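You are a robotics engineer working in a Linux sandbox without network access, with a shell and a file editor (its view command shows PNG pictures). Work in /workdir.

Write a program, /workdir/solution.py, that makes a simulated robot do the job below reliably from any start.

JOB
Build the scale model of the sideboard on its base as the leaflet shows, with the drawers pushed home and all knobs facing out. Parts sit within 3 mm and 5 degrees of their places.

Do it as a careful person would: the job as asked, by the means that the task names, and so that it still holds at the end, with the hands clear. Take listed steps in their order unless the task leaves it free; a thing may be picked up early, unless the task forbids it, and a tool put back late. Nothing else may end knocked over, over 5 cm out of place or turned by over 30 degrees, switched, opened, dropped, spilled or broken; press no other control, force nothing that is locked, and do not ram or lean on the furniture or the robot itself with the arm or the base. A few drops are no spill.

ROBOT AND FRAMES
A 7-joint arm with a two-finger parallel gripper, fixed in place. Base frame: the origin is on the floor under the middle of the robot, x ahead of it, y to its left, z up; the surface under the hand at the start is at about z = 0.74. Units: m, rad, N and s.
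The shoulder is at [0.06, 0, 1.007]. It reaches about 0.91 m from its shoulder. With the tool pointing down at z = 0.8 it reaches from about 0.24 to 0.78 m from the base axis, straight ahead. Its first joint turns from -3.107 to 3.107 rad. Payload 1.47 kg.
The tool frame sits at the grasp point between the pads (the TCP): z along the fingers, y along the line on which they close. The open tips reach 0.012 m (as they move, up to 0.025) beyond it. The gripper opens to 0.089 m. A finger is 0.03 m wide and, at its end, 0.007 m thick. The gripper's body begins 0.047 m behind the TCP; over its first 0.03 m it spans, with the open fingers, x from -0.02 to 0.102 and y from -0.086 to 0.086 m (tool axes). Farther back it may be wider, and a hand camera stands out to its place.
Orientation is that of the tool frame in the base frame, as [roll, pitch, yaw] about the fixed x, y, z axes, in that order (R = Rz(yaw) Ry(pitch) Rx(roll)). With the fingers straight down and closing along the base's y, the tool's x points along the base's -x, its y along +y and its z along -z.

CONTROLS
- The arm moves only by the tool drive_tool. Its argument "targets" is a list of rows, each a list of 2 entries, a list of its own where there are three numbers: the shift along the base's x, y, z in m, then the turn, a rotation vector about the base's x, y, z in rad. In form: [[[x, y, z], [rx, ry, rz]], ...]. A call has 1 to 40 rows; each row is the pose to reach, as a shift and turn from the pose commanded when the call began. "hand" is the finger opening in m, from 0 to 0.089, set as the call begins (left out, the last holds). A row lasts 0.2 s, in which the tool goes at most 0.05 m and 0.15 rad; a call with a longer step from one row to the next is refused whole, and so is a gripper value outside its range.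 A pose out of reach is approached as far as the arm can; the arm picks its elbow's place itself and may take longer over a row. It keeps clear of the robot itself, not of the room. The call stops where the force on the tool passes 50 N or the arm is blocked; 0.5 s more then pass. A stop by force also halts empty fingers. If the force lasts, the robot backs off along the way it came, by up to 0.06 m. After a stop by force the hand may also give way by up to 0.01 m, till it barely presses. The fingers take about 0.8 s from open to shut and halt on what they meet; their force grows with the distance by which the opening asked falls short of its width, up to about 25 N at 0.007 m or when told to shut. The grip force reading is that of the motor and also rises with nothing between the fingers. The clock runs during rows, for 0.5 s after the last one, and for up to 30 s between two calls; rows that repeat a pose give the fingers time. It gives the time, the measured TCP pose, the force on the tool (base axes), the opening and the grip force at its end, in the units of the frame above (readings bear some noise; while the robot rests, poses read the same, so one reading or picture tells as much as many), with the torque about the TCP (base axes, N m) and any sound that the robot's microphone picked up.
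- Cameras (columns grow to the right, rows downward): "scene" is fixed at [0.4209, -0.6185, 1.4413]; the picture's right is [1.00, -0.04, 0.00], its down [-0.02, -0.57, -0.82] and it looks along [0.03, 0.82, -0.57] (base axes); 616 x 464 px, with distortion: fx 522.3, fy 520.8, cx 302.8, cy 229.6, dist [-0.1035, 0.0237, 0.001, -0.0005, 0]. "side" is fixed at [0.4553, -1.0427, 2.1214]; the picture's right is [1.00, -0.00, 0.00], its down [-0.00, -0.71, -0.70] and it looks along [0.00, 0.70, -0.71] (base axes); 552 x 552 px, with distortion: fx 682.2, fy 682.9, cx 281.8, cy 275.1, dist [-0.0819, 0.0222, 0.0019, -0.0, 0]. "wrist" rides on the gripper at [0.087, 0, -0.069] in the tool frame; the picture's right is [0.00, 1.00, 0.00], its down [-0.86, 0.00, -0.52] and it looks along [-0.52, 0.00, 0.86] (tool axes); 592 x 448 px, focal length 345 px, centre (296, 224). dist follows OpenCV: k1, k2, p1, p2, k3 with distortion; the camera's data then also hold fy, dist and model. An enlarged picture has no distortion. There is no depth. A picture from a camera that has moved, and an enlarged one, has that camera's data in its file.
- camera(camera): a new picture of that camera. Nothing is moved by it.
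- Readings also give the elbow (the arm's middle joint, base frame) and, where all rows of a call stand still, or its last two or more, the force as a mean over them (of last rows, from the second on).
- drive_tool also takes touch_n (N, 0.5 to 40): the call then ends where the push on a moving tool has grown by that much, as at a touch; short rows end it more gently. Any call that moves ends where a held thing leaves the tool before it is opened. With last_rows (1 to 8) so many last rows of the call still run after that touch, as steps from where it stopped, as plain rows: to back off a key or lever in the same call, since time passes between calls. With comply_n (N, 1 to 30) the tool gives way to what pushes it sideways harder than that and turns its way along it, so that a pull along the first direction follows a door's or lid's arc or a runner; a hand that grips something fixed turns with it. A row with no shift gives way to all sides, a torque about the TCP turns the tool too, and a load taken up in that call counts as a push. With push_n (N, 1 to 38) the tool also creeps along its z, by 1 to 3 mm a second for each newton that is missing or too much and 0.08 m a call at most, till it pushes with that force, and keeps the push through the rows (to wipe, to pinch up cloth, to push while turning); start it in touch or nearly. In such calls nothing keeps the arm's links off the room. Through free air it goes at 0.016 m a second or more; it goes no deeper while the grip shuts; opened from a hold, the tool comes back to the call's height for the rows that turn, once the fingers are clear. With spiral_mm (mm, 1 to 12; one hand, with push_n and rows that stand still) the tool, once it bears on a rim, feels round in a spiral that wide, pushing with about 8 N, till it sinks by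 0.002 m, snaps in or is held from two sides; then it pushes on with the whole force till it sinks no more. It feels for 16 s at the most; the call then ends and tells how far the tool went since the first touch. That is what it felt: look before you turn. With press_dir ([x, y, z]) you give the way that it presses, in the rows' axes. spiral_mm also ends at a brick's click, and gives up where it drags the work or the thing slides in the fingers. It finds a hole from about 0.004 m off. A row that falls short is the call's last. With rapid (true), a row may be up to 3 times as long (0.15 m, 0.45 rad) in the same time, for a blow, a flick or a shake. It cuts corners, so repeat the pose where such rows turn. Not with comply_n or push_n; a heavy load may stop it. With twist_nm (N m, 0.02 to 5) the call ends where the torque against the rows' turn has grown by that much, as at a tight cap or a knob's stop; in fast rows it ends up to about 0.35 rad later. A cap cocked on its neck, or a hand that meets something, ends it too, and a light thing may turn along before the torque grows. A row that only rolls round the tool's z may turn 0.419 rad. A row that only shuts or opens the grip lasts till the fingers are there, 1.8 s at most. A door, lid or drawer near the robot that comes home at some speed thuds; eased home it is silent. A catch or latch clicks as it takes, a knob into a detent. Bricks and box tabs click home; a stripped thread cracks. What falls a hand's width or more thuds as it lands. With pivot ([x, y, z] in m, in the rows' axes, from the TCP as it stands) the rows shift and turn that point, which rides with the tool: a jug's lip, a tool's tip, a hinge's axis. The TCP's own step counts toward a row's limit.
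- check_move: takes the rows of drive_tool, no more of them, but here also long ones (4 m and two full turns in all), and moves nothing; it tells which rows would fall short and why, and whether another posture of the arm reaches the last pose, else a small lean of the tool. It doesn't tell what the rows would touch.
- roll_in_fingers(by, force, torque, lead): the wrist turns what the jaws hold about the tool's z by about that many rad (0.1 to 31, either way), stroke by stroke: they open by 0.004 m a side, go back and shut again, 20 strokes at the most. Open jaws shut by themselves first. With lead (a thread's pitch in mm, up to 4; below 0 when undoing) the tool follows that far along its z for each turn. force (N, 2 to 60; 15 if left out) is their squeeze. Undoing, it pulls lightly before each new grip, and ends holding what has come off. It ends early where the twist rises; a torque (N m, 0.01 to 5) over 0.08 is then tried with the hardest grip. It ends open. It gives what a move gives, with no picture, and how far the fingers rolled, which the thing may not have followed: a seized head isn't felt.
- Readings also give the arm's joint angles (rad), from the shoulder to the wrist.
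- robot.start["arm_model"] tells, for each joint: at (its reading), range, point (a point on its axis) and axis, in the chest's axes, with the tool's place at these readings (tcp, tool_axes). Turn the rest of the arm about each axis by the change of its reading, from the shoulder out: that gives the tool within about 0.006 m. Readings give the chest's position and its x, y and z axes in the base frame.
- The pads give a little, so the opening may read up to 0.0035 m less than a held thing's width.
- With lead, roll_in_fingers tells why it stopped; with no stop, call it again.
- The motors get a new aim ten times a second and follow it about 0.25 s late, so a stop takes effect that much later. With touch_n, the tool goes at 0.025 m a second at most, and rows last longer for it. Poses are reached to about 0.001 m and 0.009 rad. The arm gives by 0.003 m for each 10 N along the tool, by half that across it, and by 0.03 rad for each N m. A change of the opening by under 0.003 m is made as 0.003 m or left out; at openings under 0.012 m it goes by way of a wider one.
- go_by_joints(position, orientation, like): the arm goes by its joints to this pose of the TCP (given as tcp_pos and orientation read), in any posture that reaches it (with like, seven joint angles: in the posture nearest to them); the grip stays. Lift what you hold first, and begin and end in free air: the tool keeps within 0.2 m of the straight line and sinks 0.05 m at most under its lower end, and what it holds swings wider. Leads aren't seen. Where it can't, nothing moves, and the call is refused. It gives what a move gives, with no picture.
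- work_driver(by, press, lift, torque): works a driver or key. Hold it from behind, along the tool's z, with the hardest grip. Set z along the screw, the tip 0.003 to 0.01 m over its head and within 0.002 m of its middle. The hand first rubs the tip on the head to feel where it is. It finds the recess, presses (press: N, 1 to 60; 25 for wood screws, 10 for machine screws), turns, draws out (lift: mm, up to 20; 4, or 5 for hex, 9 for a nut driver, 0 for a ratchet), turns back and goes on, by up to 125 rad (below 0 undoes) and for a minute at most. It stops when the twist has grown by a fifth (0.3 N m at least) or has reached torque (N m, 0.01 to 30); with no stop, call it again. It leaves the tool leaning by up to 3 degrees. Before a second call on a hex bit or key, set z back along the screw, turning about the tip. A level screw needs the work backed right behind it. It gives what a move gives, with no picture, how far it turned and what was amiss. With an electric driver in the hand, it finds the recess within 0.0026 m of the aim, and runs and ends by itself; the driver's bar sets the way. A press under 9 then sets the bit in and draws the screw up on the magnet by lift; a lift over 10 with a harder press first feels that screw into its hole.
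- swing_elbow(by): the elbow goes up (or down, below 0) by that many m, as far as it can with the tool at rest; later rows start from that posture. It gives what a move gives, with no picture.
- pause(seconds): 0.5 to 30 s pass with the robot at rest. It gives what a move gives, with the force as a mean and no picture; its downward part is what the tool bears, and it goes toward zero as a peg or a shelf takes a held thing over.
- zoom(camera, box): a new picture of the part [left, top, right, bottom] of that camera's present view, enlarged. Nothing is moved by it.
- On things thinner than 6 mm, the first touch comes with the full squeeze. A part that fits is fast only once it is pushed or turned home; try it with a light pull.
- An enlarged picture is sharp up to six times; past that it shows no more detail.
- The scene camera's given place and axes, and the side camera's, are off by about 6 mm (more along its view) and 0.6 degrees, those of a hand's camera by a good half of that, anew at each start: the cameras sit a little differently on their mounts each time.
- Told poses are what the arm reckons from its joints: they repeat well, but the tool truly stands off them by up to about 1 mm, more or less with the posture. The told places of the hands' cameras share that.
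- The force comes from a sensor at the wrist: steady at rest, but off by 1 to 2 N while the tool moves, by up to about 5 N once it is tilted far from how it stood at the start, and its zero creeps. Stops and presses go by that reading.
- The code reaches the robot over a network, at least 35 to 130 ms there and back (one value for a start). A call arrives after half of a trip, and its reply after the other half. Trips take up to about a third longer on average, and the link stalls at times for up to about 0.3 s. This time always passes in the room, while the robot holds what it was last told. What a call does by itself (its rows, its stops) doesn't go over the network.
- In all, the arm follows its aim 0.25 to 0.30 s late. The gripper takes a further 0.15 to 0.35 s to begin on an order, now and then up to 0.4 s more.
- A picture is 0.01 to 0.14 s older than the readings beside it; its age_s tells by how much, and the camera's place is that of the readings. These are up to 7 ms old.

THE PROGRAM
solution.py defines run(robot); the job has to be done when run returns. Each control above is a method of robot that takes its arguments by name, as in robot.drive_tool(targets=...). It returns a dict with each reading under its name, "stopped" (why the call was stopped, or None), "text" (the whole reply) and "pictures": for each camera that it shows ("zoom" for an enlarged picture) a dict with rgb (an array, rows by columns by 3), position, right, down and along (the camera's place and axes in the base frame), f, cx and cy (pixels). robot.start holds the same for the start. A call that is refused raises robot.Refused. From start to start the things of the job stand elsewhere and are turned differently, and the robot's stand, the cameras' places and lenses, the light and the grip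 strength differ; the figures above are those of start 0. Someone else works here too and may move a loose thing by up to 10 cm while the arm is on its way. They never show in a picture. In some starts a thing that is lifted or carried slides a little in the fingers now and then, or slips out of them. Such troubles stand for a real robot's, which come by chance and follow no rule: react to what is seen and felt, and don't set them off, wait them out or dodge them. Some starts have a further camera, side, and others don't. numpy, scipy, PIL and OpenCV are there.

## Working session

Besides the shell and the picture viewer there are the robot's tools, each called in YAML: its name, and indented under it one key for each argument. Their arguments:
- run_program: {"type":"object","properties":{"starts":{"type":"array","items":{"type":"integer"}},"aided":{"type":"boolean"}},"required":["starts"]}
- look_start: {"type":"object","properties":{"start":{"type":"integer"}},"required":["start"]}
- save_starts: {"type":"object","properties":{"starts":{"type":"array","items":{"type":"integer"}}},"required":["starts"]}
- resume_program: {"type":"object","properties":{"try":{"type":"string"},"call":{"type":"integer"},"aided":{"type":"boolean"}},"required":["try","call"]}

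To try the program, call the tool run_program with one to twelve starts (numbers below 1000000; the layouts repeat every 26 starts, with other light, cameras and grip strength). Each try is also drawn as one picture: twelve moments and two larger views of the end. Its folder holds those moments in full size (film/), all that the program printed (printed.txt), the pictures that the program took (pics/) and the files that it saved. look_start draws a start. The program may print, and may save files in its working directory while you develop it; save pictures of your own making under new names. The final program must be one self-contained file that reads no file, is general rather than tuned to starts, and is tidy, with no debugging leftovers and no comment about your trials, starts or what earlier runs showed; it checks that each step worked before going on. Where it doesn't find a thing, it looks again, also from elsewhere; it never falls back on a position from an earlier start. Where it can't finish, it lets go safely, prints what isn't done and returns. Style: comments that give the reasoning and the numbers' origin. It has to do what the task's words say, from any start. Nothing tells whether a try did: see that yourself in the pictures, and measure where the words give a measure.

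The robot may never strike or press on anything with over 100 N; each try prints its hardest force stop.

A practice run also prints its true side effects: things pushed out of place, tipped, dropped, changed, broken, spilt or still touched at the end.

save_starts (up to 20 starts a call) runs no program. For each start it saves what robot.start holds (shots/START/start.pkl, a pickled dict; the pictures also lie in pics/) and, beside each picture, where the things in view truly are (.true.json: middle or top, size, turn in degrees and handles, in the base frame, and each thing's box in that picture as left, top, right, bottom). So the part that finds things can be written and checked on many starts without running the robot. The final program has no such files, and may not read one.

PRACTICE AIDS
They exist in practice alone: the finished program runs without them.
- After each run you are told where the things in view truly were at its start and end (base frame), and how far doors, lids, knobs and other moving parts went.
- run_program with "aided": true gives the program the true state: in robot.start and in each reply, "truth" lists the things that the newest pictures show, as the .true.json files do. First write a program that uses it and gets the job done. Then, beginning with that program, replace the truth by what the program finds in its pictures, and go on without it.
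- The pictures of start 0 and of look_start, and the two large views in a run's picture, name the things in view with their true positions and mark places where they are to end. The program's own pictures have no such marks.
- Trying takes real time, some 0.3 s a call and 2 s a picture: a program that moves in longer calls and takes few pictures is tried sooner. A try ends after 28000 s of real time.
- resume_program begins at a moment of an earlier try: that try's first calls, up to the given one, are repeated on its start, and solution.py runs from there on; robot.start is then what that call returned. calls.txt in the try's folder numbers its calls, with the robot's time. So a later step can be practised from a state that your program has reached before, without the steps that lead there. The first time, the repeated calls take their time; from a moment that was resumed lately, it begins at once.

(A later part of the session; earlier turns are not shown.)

```bash
cd /workdir && ls && wc -l src/*.py dev/*.py && cat build.sh
```

```text
build.sh
dev
log.txt
mont.py
pics
runs
shots
solution.py
src
start0
v
   247 src/a_geom.py
   356 src/b_vision.py
   281 src/c_arm.py
   205 src/d_kit.py
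   309 src/e_bench.py
   417 src/f_job.py
    26 dev/cal1.py
    35 dev/cal2.py
    42 dev/cal3.py
    34 dev/drop.py
    14 dev/dropview.py
    30 dev/e1.py
    29 dev/exp.py
    89 dev/hook.py
    30 dev/lib.py
    37 dev/rec.py
    33 dev/rect.py
     6 dev/show.py
    13 dev/state.py
    10 dev/survey_collect.py
     9 dev/t1.py
    10 dev/t10.py
    11 dev/t11.py
    21 dev/t12.py
     8 dev/t13.py
    14 dev/t2.py
    26 dev/t3.py
    20 dev/t4.py
    34 dev/t5.py
    22 dev/t6.py
    13 dev/t7.py
    23 dev/t8.py
    16 dev/t9.py
    26 dev/t_find.py
    16 dev/x_hand.py
   102 dev/xlib.py
  2614 total
#!/bin/bash
cd /workdir
python3 - "$@" <<'PY'
import glob,sys
parts=[open(f).read().strip('\n') for f in sorted(glob.glob('src/*.py'))]
parts+=[open(f).read() for f in sys.argv[1:]]
open('solution.py','w').write('\n\n\n'.join(parts)+'\n')
PY
python3 -c "import solution"
```

```bash
cd /workdir && cat src/a_geom.py src/b_vision.py
```

```text
"""Builds the scale model of the sideboard as its leaflet shows.

Every part is known as a set of boxes. A part is located by laying the edges of those boxes
over the edges in the hand camera's pictures: where it lies, again just before the fingers
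close, in the hand over its place, and once more when it has been let go. The same boxes keep
the hand clear of everything on the bench. Parts go in by touch, and the depth that they reach
tells whether they are seated.

Lengths are in mm and poses are 4 x 4 matrices; metres appear only in the calls to the robot.
The model's frame stands on the middle of its base: x to the right as seen from the front,
y to the back, z up. The front is the side that faces the robot, as the leaflet does.
"""
import contextlib
import functools
import itertools

import cv2
import numpy as np
from scipy.spatial import cKDTree
from scipy.spatial.transform import Rotation

TABLE = 740.0
X, Y, Z = np.eye(3)


class Trouble(Exception):
    """A step did not work out; the message says which and how."""


# ---------------------------------------------------------------------------- poses

def pose(shift=(0, 0, 0), turn=(0, 0, 0)):
    """A pose from a shift and a rotation vector."""
    result = np.eye(4)
    result[:3, :3] = Rotation.from_rotvec(turn).as_matrix()
    result[:3, 3] = shift
    return result


def spin(axis, degrees):
    return pose(turn=np.radians(degrees) * np.asarray(axis, float))


def inverse(frame):
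    return np.linalg.inv(frame)


def apply(frame, points):
    return np.asarray(points, float) @ frame[:3, :3].T + frame[:3, 3]


def shifted(frame, shift):
    """The pose moved along the robot's axes."""
    return pose(shift) @ frame


def turn_of(frame):
    return Rotation.from_matrix(frame[:3, :3]).as_rotvec()


def angle_between(first, second):
    return np.degrees(np.linalg.norm(turn_of(first @ inverse(second))))


def distance(first, second):
    return np.linalg.norm(first[:3, 3] - second[:3, 3])


def heading(vector):
    return np.degrees(np.arctan2(vector[1], vector[0]))


def wrapped(degrees):
    return (degrees + 180.0) % 360.0 - 180.0


# ---------------------------------------------------------------------------- shapes

def block(x, y, z, chamfer=0.2, upright_chamfer=None):
    """A box; each extent is a width about zero or a pair of limits.

    Edges that are not chamfered are rounded by about 0.2 mm. A chamfer of None marks a box
    that only stands in for a round thing and has no edges to look for.
    """
    limits = np.array([sorted(e) if np.ndim(e) else (-e / 2, e / 2) for e in (x, y, z)], float)
    return limits[:, 0], limits[:, 1], chamfer, chamfer if upright_chamfer is None else upright_chamfer


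class Solids:
    """Boxes somewhere in the room, as things that hide others or stand in the way."""

    def __init__(self, axes=(), centres=(), halves=()):
        self.axes = np.reshape(axes, (-1, 3, 3))
        self.centres = np.reshape(centres, (-1, 3))
        self.halves = np.reshape(halves, (-1, 3))

    @classmethod
    def of(cls, blocks):
        low, high = (np.array([b[k] for b in blocks]) for k in (0, 1))
        return cls([np.eye(3)] * len(low), (low + high) / 2, (high - low) / 2)

    def __add__(self, other):
        return Solids(np.r_[self.axes, other.axes], np.r_[self.centres, other.centres],
                      np.r_[self.halves, other.halves])

    def at(self, frame):
        return Solids(frame[:3, :3] @ self.axes, apply(frame, self.centres), self.halves)

    def grown(self, margin):
        return Solids(self.axes, self.centres, self.halves + margin)

    def corners(self):
        signs = np.array(list(itertools.product((-1, 1), repeat=3)))
        return self.centres[:, None] + np.einsum("mij,mkj->mki", self.axes, self.halves[:, None] * signs)

    def span(self, direction):
        """The least and the greatest coordinate along a direction."""
        along = self.corners() @ direction
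        return along.min(), along.max()

    def local(self, points):
        """The points in the frame of each box, by box and point."""
        return (points[None] - self.centres[:, None]) @ self.axes

    def contain(self, points):
        return (np.abs(self.local(points)) <= self.halves[:, None]).all(2).any(0)

    def hide(self, points, eyes):
        """For each point, whether a box cuts the line from it to the eye."""
        start = self.local(points)
        way = self.local(np.atleast_2d(eyes)) - start
        way[np.abs(way) < 1e-9] = 1e-9
        first, second = ((s * self.halves[:, None] - start) / way for s in (-1, 1))
        enter, leave = np.minimum(first, second).max(2), np.maximum(first, second).min(2)
        return ((enter < leave) & (leave > 0) & (enter < 1)).any(0)

    def gap(self, other, enough=60.0):
        """The least gap between the two sets, from their separating axes; below 0 they overlap."""
        between = other.centres[None] - self.centres[:, None]
        radii = np.linalg.norm(self.halves, axis=1)[:, None] + np.linalg.norm(other.halves, axis=1)
        i, j = np.nonzero(np.linalg.norm(between, axis=2) - radii < enough)
        if not len(i):
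            return enough
        mine, theirs = self.axes[i].transpose(0, 2, 1), other.axes[j].transpose(0, 2, 1)
        crossed = np.cross(mine[:, :, None], theirs[:, None]).reshape(-1, 9, 3)
        length = np.linalg.norm(crossed, axis=2, keepdims=True)
        crossed = np.where(length > 1e-3, crossed / np.maximum(length, 1e-3), mine[:, :1])
        axes = np.concatenate([mine, theirs, crossed], axis=1)
        apart = (np.abs(axes @ between[i, j, :, None]) - np.abs(axes @ self.axes[i]) @ self.halves[i, :, None]
                 - np.abs(axes @ other.axes[j]) @ other.halves[j, :, None])
        return min(enough, apart.max(1).min())


class Shape:
    """A rigid thing made of boxes, with points spread along its outer edges.

    Holes are sunk into it and marks are painted on it; both only add edges.
    """

    def __init__(self, blocks, holes=(), marks=(), spacing=3.0):
        self.solids = Solids.of(blocks)
        filled, hollow = Solids.of([*blocks, *marks]), Solids.of(holes)
        quadrants = np.array(list(itertools.product((-1, 1), repeat=2)))
        found = {}
        for low, high, *chamfers in [*blocks, *holes, *marks]:
            for axis in range(3 if chamfers[0] is not None else 0):
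                across = np.delete(np.eye(3), axis, axis=0)
                length, chamfer = high[axis] - low[axis], chamfers[axis == 2]
                count = max(2, round(length / spacing))
                for quadrant in quadrants if length > 0.5 else ():
                    points = np.tile(np.where(quadrant @ across > 0, high, low), (count, 1))
                    points[:, axis] = low[axis] + chamfer + (length - 2 * chamfer) * (np.arange(count) + 0.5) / count
                    # An outer edge has wood in just one of the four quadrants round it.
                    probes = points + 0.1 * (quadrants @ across)[:, None]
                    wood = np.array([filled.contain(p) & ~hollow.contain(p) for p in probes])
                    for k in np.flatnonzero(wood.sum(0) == 1):
                        normals = -quadrants[wood[:, k].argmax()][:, None] * across
                        found[tuple(points[k].round(1))] = (points[k], np.eye(3)[axis], normals, chamfer, length)
        self.points, self.tangents, self.normals, self.chamfers, lengths = map(np.array, zip(*found.values()))
        # Short edges fix what long ones leave free, so they must not be outvoted.
        self.weights = np.minimum(1.0, np.sqrt(12.0 / lengths))

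    @classmethod
    def joined(cls, members):
        """Several shapes, each with its pose, to be fitted as one."""
        whole = cls.__new__(cls)
        whole.solids = sum((shape.solids.at(frame) for shape, frame in members), Solids())
        whole.points = np.concatenate([apply(frame, shape.points) for shape, frame in members])
        whole.tangents = np.concatenate([shape.tangents @ frame[:3, :3].T for shape, frame in members])
        whole.normals = np.concatenate([shape.normals @ frame[:3, :3].T for shape, frame in members])
        whole.chamfers = np.concatenate([shape.chamfers for shape, _ in members])
        whole.weights = np.concatenate([shape.weights for shape, _ in members])
        return whole


class Thing:
    """A shape at a pose in the robot's frame."""

    def __init__(self, shape, frame):
        self.shape, self.frame = shape, frame

    def solids(self):
        return self.shape.solids.at(self.frame)


def solids_of(things):
    return sum((thing.solids() for thing in things), Solids())


# ---------------------------------------------------------------------------- the hand

WIDEST = 89.0
# The camera's nominal mount in the tool frame: columns are its right, down and along.
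MOUNT = pose((86.7, 0, -69.3), (0, -np.arcsin(0.517), 0)) @ spin(Z, 90)


def tip_reach(opening):
    """How far the tips lie beyond the TCP: the fingers swing on 55 mm links (fitted by touch)."""
    return np.sqrt(55.0 ** 2 - (opening / 2 - 10) ** 2) - 30.0


def fingers(opening):
    """Pads, their backing, knuckles and links in the tool frame, from pictures of the hand."""
    tip, blocks = tip_reach(opening), []
    for side in (-1, 1):
        for width, thickness, near, far in ((30, 7, 0, 38), (17, 13, 7, 50), (26, 20, 36, 55), (24, 36, 46, 60),
                                            (24, min(50, 86.5 - opening / 2), 58, 110)):
            blocks.append(block(width, (side * opening / 2, side * (opening / 2 + thickness)), (tip - far, tip - near)))
    return Solids.of(blocks)


# Palm, gripper with wrist, and the camera on its bracket.
HAND_BODY = Solids.of([block(46, 100, (-85, -47)), block((-60, 45), 100, (-290, -85)), block((45, 112), 50, (-140, -47))])


def hand(opening):
    return fingers(opening) + HAND_BODY


def touching(tool, way, opening, solids):
    """The tool, moved along the way to where its fingers, coming from afar, first touch the solids."""
    tool = shifted(tool, -150 * way)
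    for _ in range(80):
        tool = shifted(tool, way * max(0.0, fingers(opening).at(tool).gap(solids)))
    return tool


# ---------------------------------------------------------------------------- pictures

def edge_field(image):
    """Edge direction (as a doubled angle) times a strength that saturates at 1.

    Gradients count relative to the brightness, so that shade and exposure matter little. Steps
    under about 3 % a pixel, such as wood grain and noise, stay weak.
    """
    image = cv2.GaussianBlur(image, (0, 0), 0.7)
    scale = 8 * (image.mean(2, keepdims=True) + 40)
    gx, gy = cv2.Sobel(image, cv2.CV_32F, 1, 0) / scale, cv2.Sobel(image, cv2.CV_32F, 0, 1) / scale
    xx, yy, xy = (gx * gx).mean(2), (gy * gy).mean(2), (gx * gy).mean(2)
    field = np.dstack([xx - yy, 2 * xy]) / (xx + yy + 0.03 ** 2)[..., None]
    return cv2.GaussianBlur(field.astype(np.float32), (0, 0), 0.6)


def doubled(normals):
    return np.stack([normals[..., 0] ** 2 - normals[..., 1] ** 2, 2 * normals[..., 0] * normals[..., 1]], axis=-1)


def told_camera(picture):
    frame = np.eye(4)
    frame[:3, :3] = Rotation.from_matrix(np.c_[picture["right"], picture["down"], picture["along"]]).as_matrix()
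    frame[:3, 3] = 1000 * np.asarray(picture["position"])
    return frame


class Lens:
    """How the camera really sits, as a correction to its told pose; shared by all views."""

    def __init__(self):
        self.offset = np.eye(4)


class View:
    """One picture; robot holds the parts of the robot that may be in its way."""

    def __init__(self, picture, lens, robot=Solids()):
        self.image = picture["rgb"].astype(np.float32)
        self.size = np.array(self.image.shape[1::-1])
        self.focal, self.centre = picture["f"], np.array([picture["cx"], picture["cy"]])
        self.told, self.lens, self.robot = told_camera(picture), lens, robot

    @property
    def camera(self):
        return self.told @ self.lens.offset

    def pixels(self, seen):
        """Array coordinates of points that are given in the camera's frame."""
        return seen[..., :2] / np.maximum(seen[..., 2:], 1.0) * self.focal + self.centre - 0.5

    def shows(self, points, blockers):
        seen = apply(inverse(self.camera), points)
        pixels = self.pixels(seen)
        shown = (seen[:, 2] > 10) & (pixels > 3).all(1) & (pixels < self.size - 4).all(1)
        shown[shown] = ~(blockers + self.robot).hide(points[shown], self.camera[:3, 3])
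        return shown

    def colours(self, points):
        where = self.pixels(apply(inverse(self.camera), points)).astype(np.float32)
        return cv2.remap(self.image, where[None], None, cv2.INTER_LINEAR)[0]

    def edges(self, shape, frame, blockers):
        """The shape's edge points that show: their places on it, normals in the picture, weights."""
        to_camera = inverse(self.camera) @ frame
        towards = inverse(to_camera)[:3, 3] - shape.points
        towards /= np.linalg.norm(towards, axis=1, keepdims=True)
        facing = np.einsum("nkj,nj->nk", shape.normals, towards)
        use = (facing.max(1) > 0.03) & (np.abs((towards * shape.tangents).sum(1)) < 0.985)
        outside = shape.points + 0.25 * shape.normals.sum(1)
        use[use] = self.shows(apply(frame, outside[use]), blockers + shape.solids.at(frame))
        normals, facing = shape.normals[use], facing[use]
        # A chamfer has two edges. The one that shows best is the outline, or else the one
        # beside the face that looks up less, since the light comes from above.
        lit = normals @ frame[2, :3]
        outline = facing.min(1) < 0
        darker = np.where(np.abs(lit[:, 0] - lit[:, 1]) > 0.3, lit.argmin(1), facing.argmin(1))
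        on_face = np.where(outline, np.where(facing.sum(1) > 0, facing.argmin(1), facing.argmax(1)), darker)
        points = shape.points[use] - shape.chamfers[use, None] * normals[np.arange(len(normals)), 1 - on_face]
        along = self.pixels(apply(to_camera, points + shape.tangents[use])) - self.pixels(apply(to_camera, points))
        along /= np.linalg.norm(along, axis=1, keepdims=True) + 1e-9
        return points, along[:, ::-1] * (1, -1), shape.weights[use]

    def crossings(self, seen, normals, reach):
        """The four strongest picture edges within reach (mm) of each point, along its normal."""
        pixels = self.pixels(seen)
        span = max(reach * self.focal / np.median(seen[:, 2]), 3.0)
        step = max(span / 12, 0.5)
        offsets = step * np.arange(-round(span / step) - 2, round(span / step) + 3)
        image = cv2.GaussianBlur(self.image, (0, 0), max(0.6, 0.7 * step))
        line = pixels[:, None] + offsets[:, None] * normals[:, None]
        sideways = max(1.5, step) * (normals[:, ::-1] * (1, -1))[:, None]
        profile = sum(cv2.remap(image, (line + k * sideways).astype(np.float32), None, cv2.INTER_LINEAR,
                                borderMode=cv2.BORDER_REPLICATE) for k in (-1, 0, 1)) / 3
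< truncated lines 342-349 >
...dims=True) + np.take_along_axis(vertex, best, 1), strength

    def plan(self, ground, size, height):
        """The picture laid out on a level plane; ground maps the plan's pixels to the robot's x, y."""
        columns, rows = np.meshgrid(np.arange(size[0]), np.arange(size[1]))
        points = np.dstack([np.dstack([columns, rows, np.ones_like(rows)]) @ ground.T, np.full(rows.shape, height)])
        where = self.pixels(apply(inverse(self.camera), points)).astype(np.float32)
        free = np.ones(self.image.shape[:2], np.uint8)
        for corners in self.robot.grown(3.0).corners():
            seen = apply(inverse(self.camera), corners)
            if seen[:, 2].min() > 10:
                cv2.fillConvexPoly(free, cv2.convexHull(self.pixels(seen).astype(np.int32)), 0)
        valid = cv2.erode(cv2.remap(free, where, None, cv2.INTER_NEAREST), np.ones((5, 5)))
        return cv2.remap(self.image, where, None, cv2.INTER_LINEAR), valid


class Camera:
    """One of the cameras. The fixed ones distort, except in enlarged pictures, so they always enlarge."""

    def __init__(self, robot, name):
        self.robot, self.name, self.lens = robot, name, Lens()
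        self.whole = View(robot.start["pictures"][name], self.lens)

    def picture(self, frame, points, margin):
        """A picture from the told pose, enlarged as far as it holds the points with a margin (mm)."""
        whole = self.whole
        low, high = np.zeros(2), whole.size
        seen = apply(inverse(frame @ self.lens.offset), np.reshape(points, (-1, 3)))
        seen = seen[seen[:, 2] > 20]
        if len(seen):
            pixels, rim = whole.pixels(seen), margin * whole.focal / seen[:, 2:]
            low, high = np.clip([(pixels - rim).min(0), (pixels + rim).max(0)], 0, whole.size)
        zoom = np.clip((whole.size / np.maximum(high - low, 1)).min(), 1.0, 6.0)
        if zoom < 1.1 and self.name == "wrist":
            return self.robot.camera(camera=self.name)["pictures"][self.name]
        half = whole.size / max(zoom, 1.1) / 2
        middle = np.clip((low + high) / 2, half, whole.size - half)
        box = np.r_[middle - half, middle + half].round().astype(int).tolist()
        return self.robot.zoom(camera=self.name, box=box)["pictures"]["zoom"]


# ---------------------------------------------------------------------------- fitting shapes

class Fit:
    """A fitted pose; score is the share of the shown edges that the pictures bear out."""

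    def __init__(self, frame, score=0.0, shown=0.0):
        self.frame, self.score, self.shown = frame, score, shown

    @property
    def evidence(self):
        """Borne edges count for the fit and missed ones against it; chance bears out up to half."""
        return self.shown * (self.score - 0.55)


def leeway(x, y, z, about_x, about_y, about_z):
    """Spreads of a pose in mm and degrees, as a vector in mm and radians."""
    return np.r_[x, y, z, np.radians([about_x, about_y, about_z])]


def refine(views, shape, start, spread, blockers, pivot=None, reaches=(2.0, 1.0, 0.6), calibrate=False):
    """Moves the shape until its edges lie on those in the pictures.

    spread is how far it may be from start, along and about the axes of pivot (the robot's axes
    at the shape's origin by default). With calibrate, the camera's seat is fitted as well.
    """
    pivot = pose(start[:3, 3]) if pivot is None else pivot
    seat = leeway(5, 5, 5, 0.6, 0.6, 0.6) if calibrate else np.full(6, 1e-6)
    prior = np.diag(1 / np.r_[spread, seat] ** 2)
    lens, first_seat = views[0].lens, views[0].lens.offset
    change, frame = np.zeros(12), start
    for reach in reaches:
        found = []
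        for view in views:
            points, normals, weights = view.edges(shape, frame, blockers)
            if len(points) > 3:
                seen = apply(inverse(view.camera) @ frame, points)
                found.append((view, points, normals, weights, *view.crossings(seen, normals, reach)))
        if not found:
            return Fit(start)
        for width in reach * np.array([0.6, 0.5, 0.4, 0.3, 0.25]):
            normal, right, borne, shown = prior.copy(), -prior @ change, 0.0, 0.0
            for view, points, normals, weights, places, strengths in found:
                seen = apply(inverse(view.camera) @ frame, points)
                pixel = seen[:, 2:] / view.focal
                misses = (places - (view.pixels(seen) * normals).sum(1, keepdims=True)) * pixel
                trust = strengths / (1 + (misses / np.maximum(width, 0.7 * pixel)) ** 2) ** 2
                pick = np.arange(len(points)), trust.argmax(1)
                # Errors along one edge are alike, so each point is given a generous 0.3 mm.
                weight = weights * trust[pick] / (0.3 ** 2 + pixel[:, 0] ** 2)
                slope = np.c_[normals, -(normals * seen[:, :2]).sum(1) / seen[:, 2]]
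                turned = slope @ (inverse(view.camera) @ pivot)[:3, :3]
                lever = apply(inverse(pivot) @ frame, points) - change[:3]
                rows = np.c_[turned, np.cross(lever, turned), -slope, -np.cross(seen, slope)]
                normal += rows.T @ (weight[:, None] * rows)
                right += rows.T @ (weight * misses[pick])
                hit = (np.abs(misses) < np.maximum(0.4, pixel)) * np.minimum(1.0, 2 * strengths)
                borne, shown = borne + weights @ hit.max(1), shown + weights.sum()
            change += np.linalg.solve(normal, right)
            frame = pivot @ pose(change[:3], change[3:6]) @ inverse(pivot) @ start
            if calibrate:
                lens.offset = first_seat @ pose(change[6:9], change[9:])
    return Fit(frame, borne / shown, shown)


def search(views, shape, start, spans, blockers, pivot=None, step=1.0, keep=3):
    """Tries a grid of poses within spans of start (as in refine) and gives the best distinct ones."""
    pivot = pose(start[:3, 3]) if pivot is None else pivot
    to_pivot = inverse(pivot) @ start
    seen = [(view, *view.edges(shape, start, blockers)) for view in views]
    seen = [entry for entry in seen if len(entry[1]) > 3]
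    if not seen:
        return []
    lever = np.linalg.norm(apply(to_pivot, np.concatenate([entry[1] for entry in seen])), axis=1)
    steps = np.r_[[step] * 3, [1.5 * step / np.percentile(lever, 85)] * 3]
    grids = [s * np.arange(-int(span / s), int(span / s) + 1) for span, s in zip(spans, steps)]
    shifts = np.array(list(itertools.product(*grids[:3])))
    turns = np.array(list(itertools.product(*grids[3:])))
    scores = np.zeros((len(turns), len(shifts)))
    for view, *edges in seen:
        points, normals, weights = (column[::len(edges[0]) // 250 + 1] for column in edges)
        to_camera = inverse(view.camera) @ pivot
        points = apply(to_pivot, points)
        shrink = min(1.0, 1.3 / step * np.median(apply(to_camera, points)[:, 2]) / view.focal)
        field = edge_field(cv2.resize(view.image, None, fx=shrink, fy=shrink, interpolation=cv2.INTER_AREA))
        wanted = doubled(normals) * weights[:, None]
        for k, turn in enumerate(turns):
            moved = apply(to_camera @ pose(turn=turn), points) + (shifts @ to_camera[:3, :3].T)[:, None]
            where = ((view.pixels(moved) + 0.5) * shrink - 0.5).astype(np.float32)
            scores[k] += np.einsum("snk,nk->s", cv2.remap(field, where, None, cv2.INTER_LINEAR), wanted)
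    best = []
    for index in np.argsort(-scores, axis=None)[:300]:
        change = np.r_[shifts[index % len(shifts)], turns[index // len(shifts)]]
        if len(best) < keep and all(np.abs((change - other) / steps).max() > 2.5 for other in best):
            best.append(change)
    return [pivot @ pose(change[:3], change[3:]) @ to_pivot for change in best]


def locate(views, shape, start, spans, spread, blockers, pivot=None, step=1.0):
    """Search, then refine; gives the fit that the pictures bear out best."""
    guesses = search(views, shape, start, spans, blockers, pivot, step)
    fits = [refine(views, shape, guess, spread, blockers, pivot, (2 * step, 1.0, 0.6)) for guess in guesses]
    return max(fits, key=lambda fit: fit.score, default=Fit(start))


def novel_edges(view, middle, known):
    """The view's edge field at 2 mm a pixel, without the edges of the known things; also its scale."""
    scale = min(1.0, np.linalg.norm(middle - view.camera[:3, 3]) / view.focal / 2)
    field = edge_field(cv2.resize(view.image, None, fx=scale, fy=scale, interpolation=cv2.INTER_AREA))
    explained = np.zeros(field.shape[:2], np.uint8)
    for thing in known:
        points = view.edges(thing.shape, thing.frame, solids_of(known))[0]
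        pixels = (view.pixels(apply(inverse(view.camera) @ thing.frame, points)) + 0.5) * scale
        explained[tuple(pixels.astype(int).clip(0, np.array(explained.shape[::-1]) - 1).T[::-1])] = 1
    return field * (cv2.dilate(explained, np.ones((3, 3))) == 0)[..., None], scale


def breed(views, shape, middle, span, known):
    """Likely poses of a shape that may lie any way round within the span of the middle.

    Among many random poses, some have an edge on a true one. Each of the better ones climbs by
    small changes and by swinging about one of its own edges, which keeps that edge in place.
    """
    random = np.random.default_rng(0)
    sample = np.linspace(0, len(shape.points) - 1, 48).astype(int)
    points, tangents = shape.points[sample], shape.tangents[sample]
    novel = [novel_edges(view, middle, known) for view in views]

    def scores(turns, shifts, blur):
        total, turns = np.zeros(len(shifts)), turns.as_matrix()
        for view, (field, scale) in zip(views, novel):
            field, to_camera = cv2.GaussianBlur(field, (0, 0), blur), inverse(view.camera)
            for chunk in np.array_split(np.arange(len(shifts)), len(shifts) // 2000 + 1):
                axes = (to_camera[:3, :3] @ turns[chunk]).transpose(0, 2, 1)
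                seen, ahead = points @ axes + apply(to_camera, shifts[chunk])[:, None], tangents @ axes
                along = ahead[..., :2] - seen[..., :2] * ahead[..., 2:] / seen[..., 2:]
                where = ((view.pixels(seen) + 0.5) * scale - 0.5).astype(np.float32)
                match = -(cv2.remap(field, where, None, cv2.INTER_LINEAR) * doubled(along)).sum(2)
                total[chunk] += (match / ((along ** 2).sum(2) + 0.05)).sum(1)
        return total

    turns, shifts = Rotation.random(60000, random), middle + span * random.uniform(-1, 1, (60000, 3))
    best = scores(turns, shifts, 2.0)
    for keep, brood, blur in ((2000, 30, 2.0), (1000, 50, 1.7), (500, 60, 1.4), (250, 80, 1.1), (120, 100, 0.8), (60, 100, 0.6)):
        parents = np.repeat(np.argsort(-best)[:keep], brood)
        edge = random.integers(len(points), size=len(parents))
        # Steps come in all sizes, and the first child of each parent is its copy.
        large, small = 10 ** random.uniform(-1.5, 0, (2, len(parents), 1)) * (np.arange(len(parents)) % brood > 0)[:, None]
        swing, slide = large * tangents[edge] * random.normal(size=(2, len(parents), 1))
        tilt, shift = small * random.normal(size=(2, len(parents), 3))
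        change = Rotation.from_rotvec(1.5 * swing + 0.2 * tilt)
        shifts = shifts[parents] + turns[parents].apply(points[edge] - change.apply(points[edge]) + 30 * slide + 6 * shift)
        turns = turns[parents] * change
        brood_scores = scores(turns, shifts, blur).reshape(keep, brood)
        chosen = brood * np.arange(keep) + brood_scores.argmax(1)
        turns, shifts, best = turns[chosen], shifts[chosen], brood_scores.max(1)
    poses = []
    for k in np.argsort(-best):
        if all(np.linalg.norm(shifts[k] - other[:3, 3]) > 8 for other in poses):
            poses.append(pose(shifts[k], turns[int(k)].as_rotvec()))
    return poses[:6]


class Plan:
    """A rectangle of the bench in which shapes are looked for at any place and heading."""

    PIXEL = 2.0

    def __init__(self, views, frame, xs, ys):
        self.views, self.frame, self.fields = views, frame, {}
        self.size = (int((xs[1] - xs[0]) / self.PIXEL), int((ys[1] - ys[0]) / self.PIXEL))
        self.ground = np.c_[self.PIXEL * frame[:2, :2], apply(frame, (xs[0], ys[0], 0))[:2]]

    def field(self, height):
        """Edges at this height agree between the views; those at other heights smear out."""
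        if height not in self.fields:
            plans = [view.plan(self.ground, self.size, height) for view in self.views]
            total = sum(edge_field(image) * valid[..., None] for image, valid in plans)
            count = np.maximum(sum(valid for _, valid in plans), 1)[..., None]
            self.fields[height] = cv2.GaussianBlur((total / count).astype(np.float32), (0, 0), 0.8)
        return self.fields[height]

    def candidates(self, shape, rest, count, headings=360):
        """The likeliest poses of the shape when it rests as in rest, by the edges of its top faces."""
        points, tangents = apply(rest, shape.points), shape.tangents @ rest[:3, :3].T
        above = apply(rest, shape.points + 0.25 * shape.normals.sum(1))
        top = ((shape.normals @ rest[2, :3]).max(1) > 0.4) & (np.abs(tangents[:, 2]) < 0.2)
        top &= ~shape.solids.at(rest).hide(above, above + 500 * Z) & (points[:, 2] > TABLE + 2)
        levels = []
        while top.any() and len(levels) < 2:
            level = max((top & (np.abs(points[:, 2] - z) < 5.5) for z in np.unique(points[top, 2].round())), key=np.sum)
            if not levels or level.sum() > 0.3 * levels[0].sum():
                levels.append(level)
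            top &= ~level
        radius = np.linalg.norm(points[:, :2], axis=1).max()
        half = int(radius / self.PIXEL) + 2
        best, best_heading = np.full(self.size[::-1], -1.0), np.zeros(self.size[::-1])
        for angle in np.linspace(0, headings, int(np.radians(headings) * radius / 4.0), endpoint=False):
            turn, score = spin(Z, angle)[:2, :2], 0.0
            for level in levels:
                kernel = np.zeros((2 * half + 1, 2 * half + 1, 2), np.float32)
                cells = np.round(points[level, :2] @ turn.T / self.PIXEL).astype(int) + half
                np.add.at(kernel, (cells[:, 1], cells[:, 0]), -doubled(tangents[level, :2] @ turn.T))
                field = self.field(round(np.median(points[level, 2])))
                score = score + sum(cv2.filter2D(field[..., k], -1, kernel[..., k], borderType=cv2.BORDER_CONSTANT)
                                    for k in (0, 1))
            best_heading[score > best] = angle
            best = np.maximum(best, score)
        peaks = np.argwhere((best == cv2.dilate(best, np.ones((7, 7)))) & (best > 0))
        peaks = sorted(peaks, key=lambda peak: -best[tuple(peak)])[:count]
        offset = heading(self.frame[:3, 0])
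        return [pose((*self.ground @ (column, row, 1), 0)) @ spin(Z, offset + best_heading[row, column]) @ rest
                for row, column in peaks]
```

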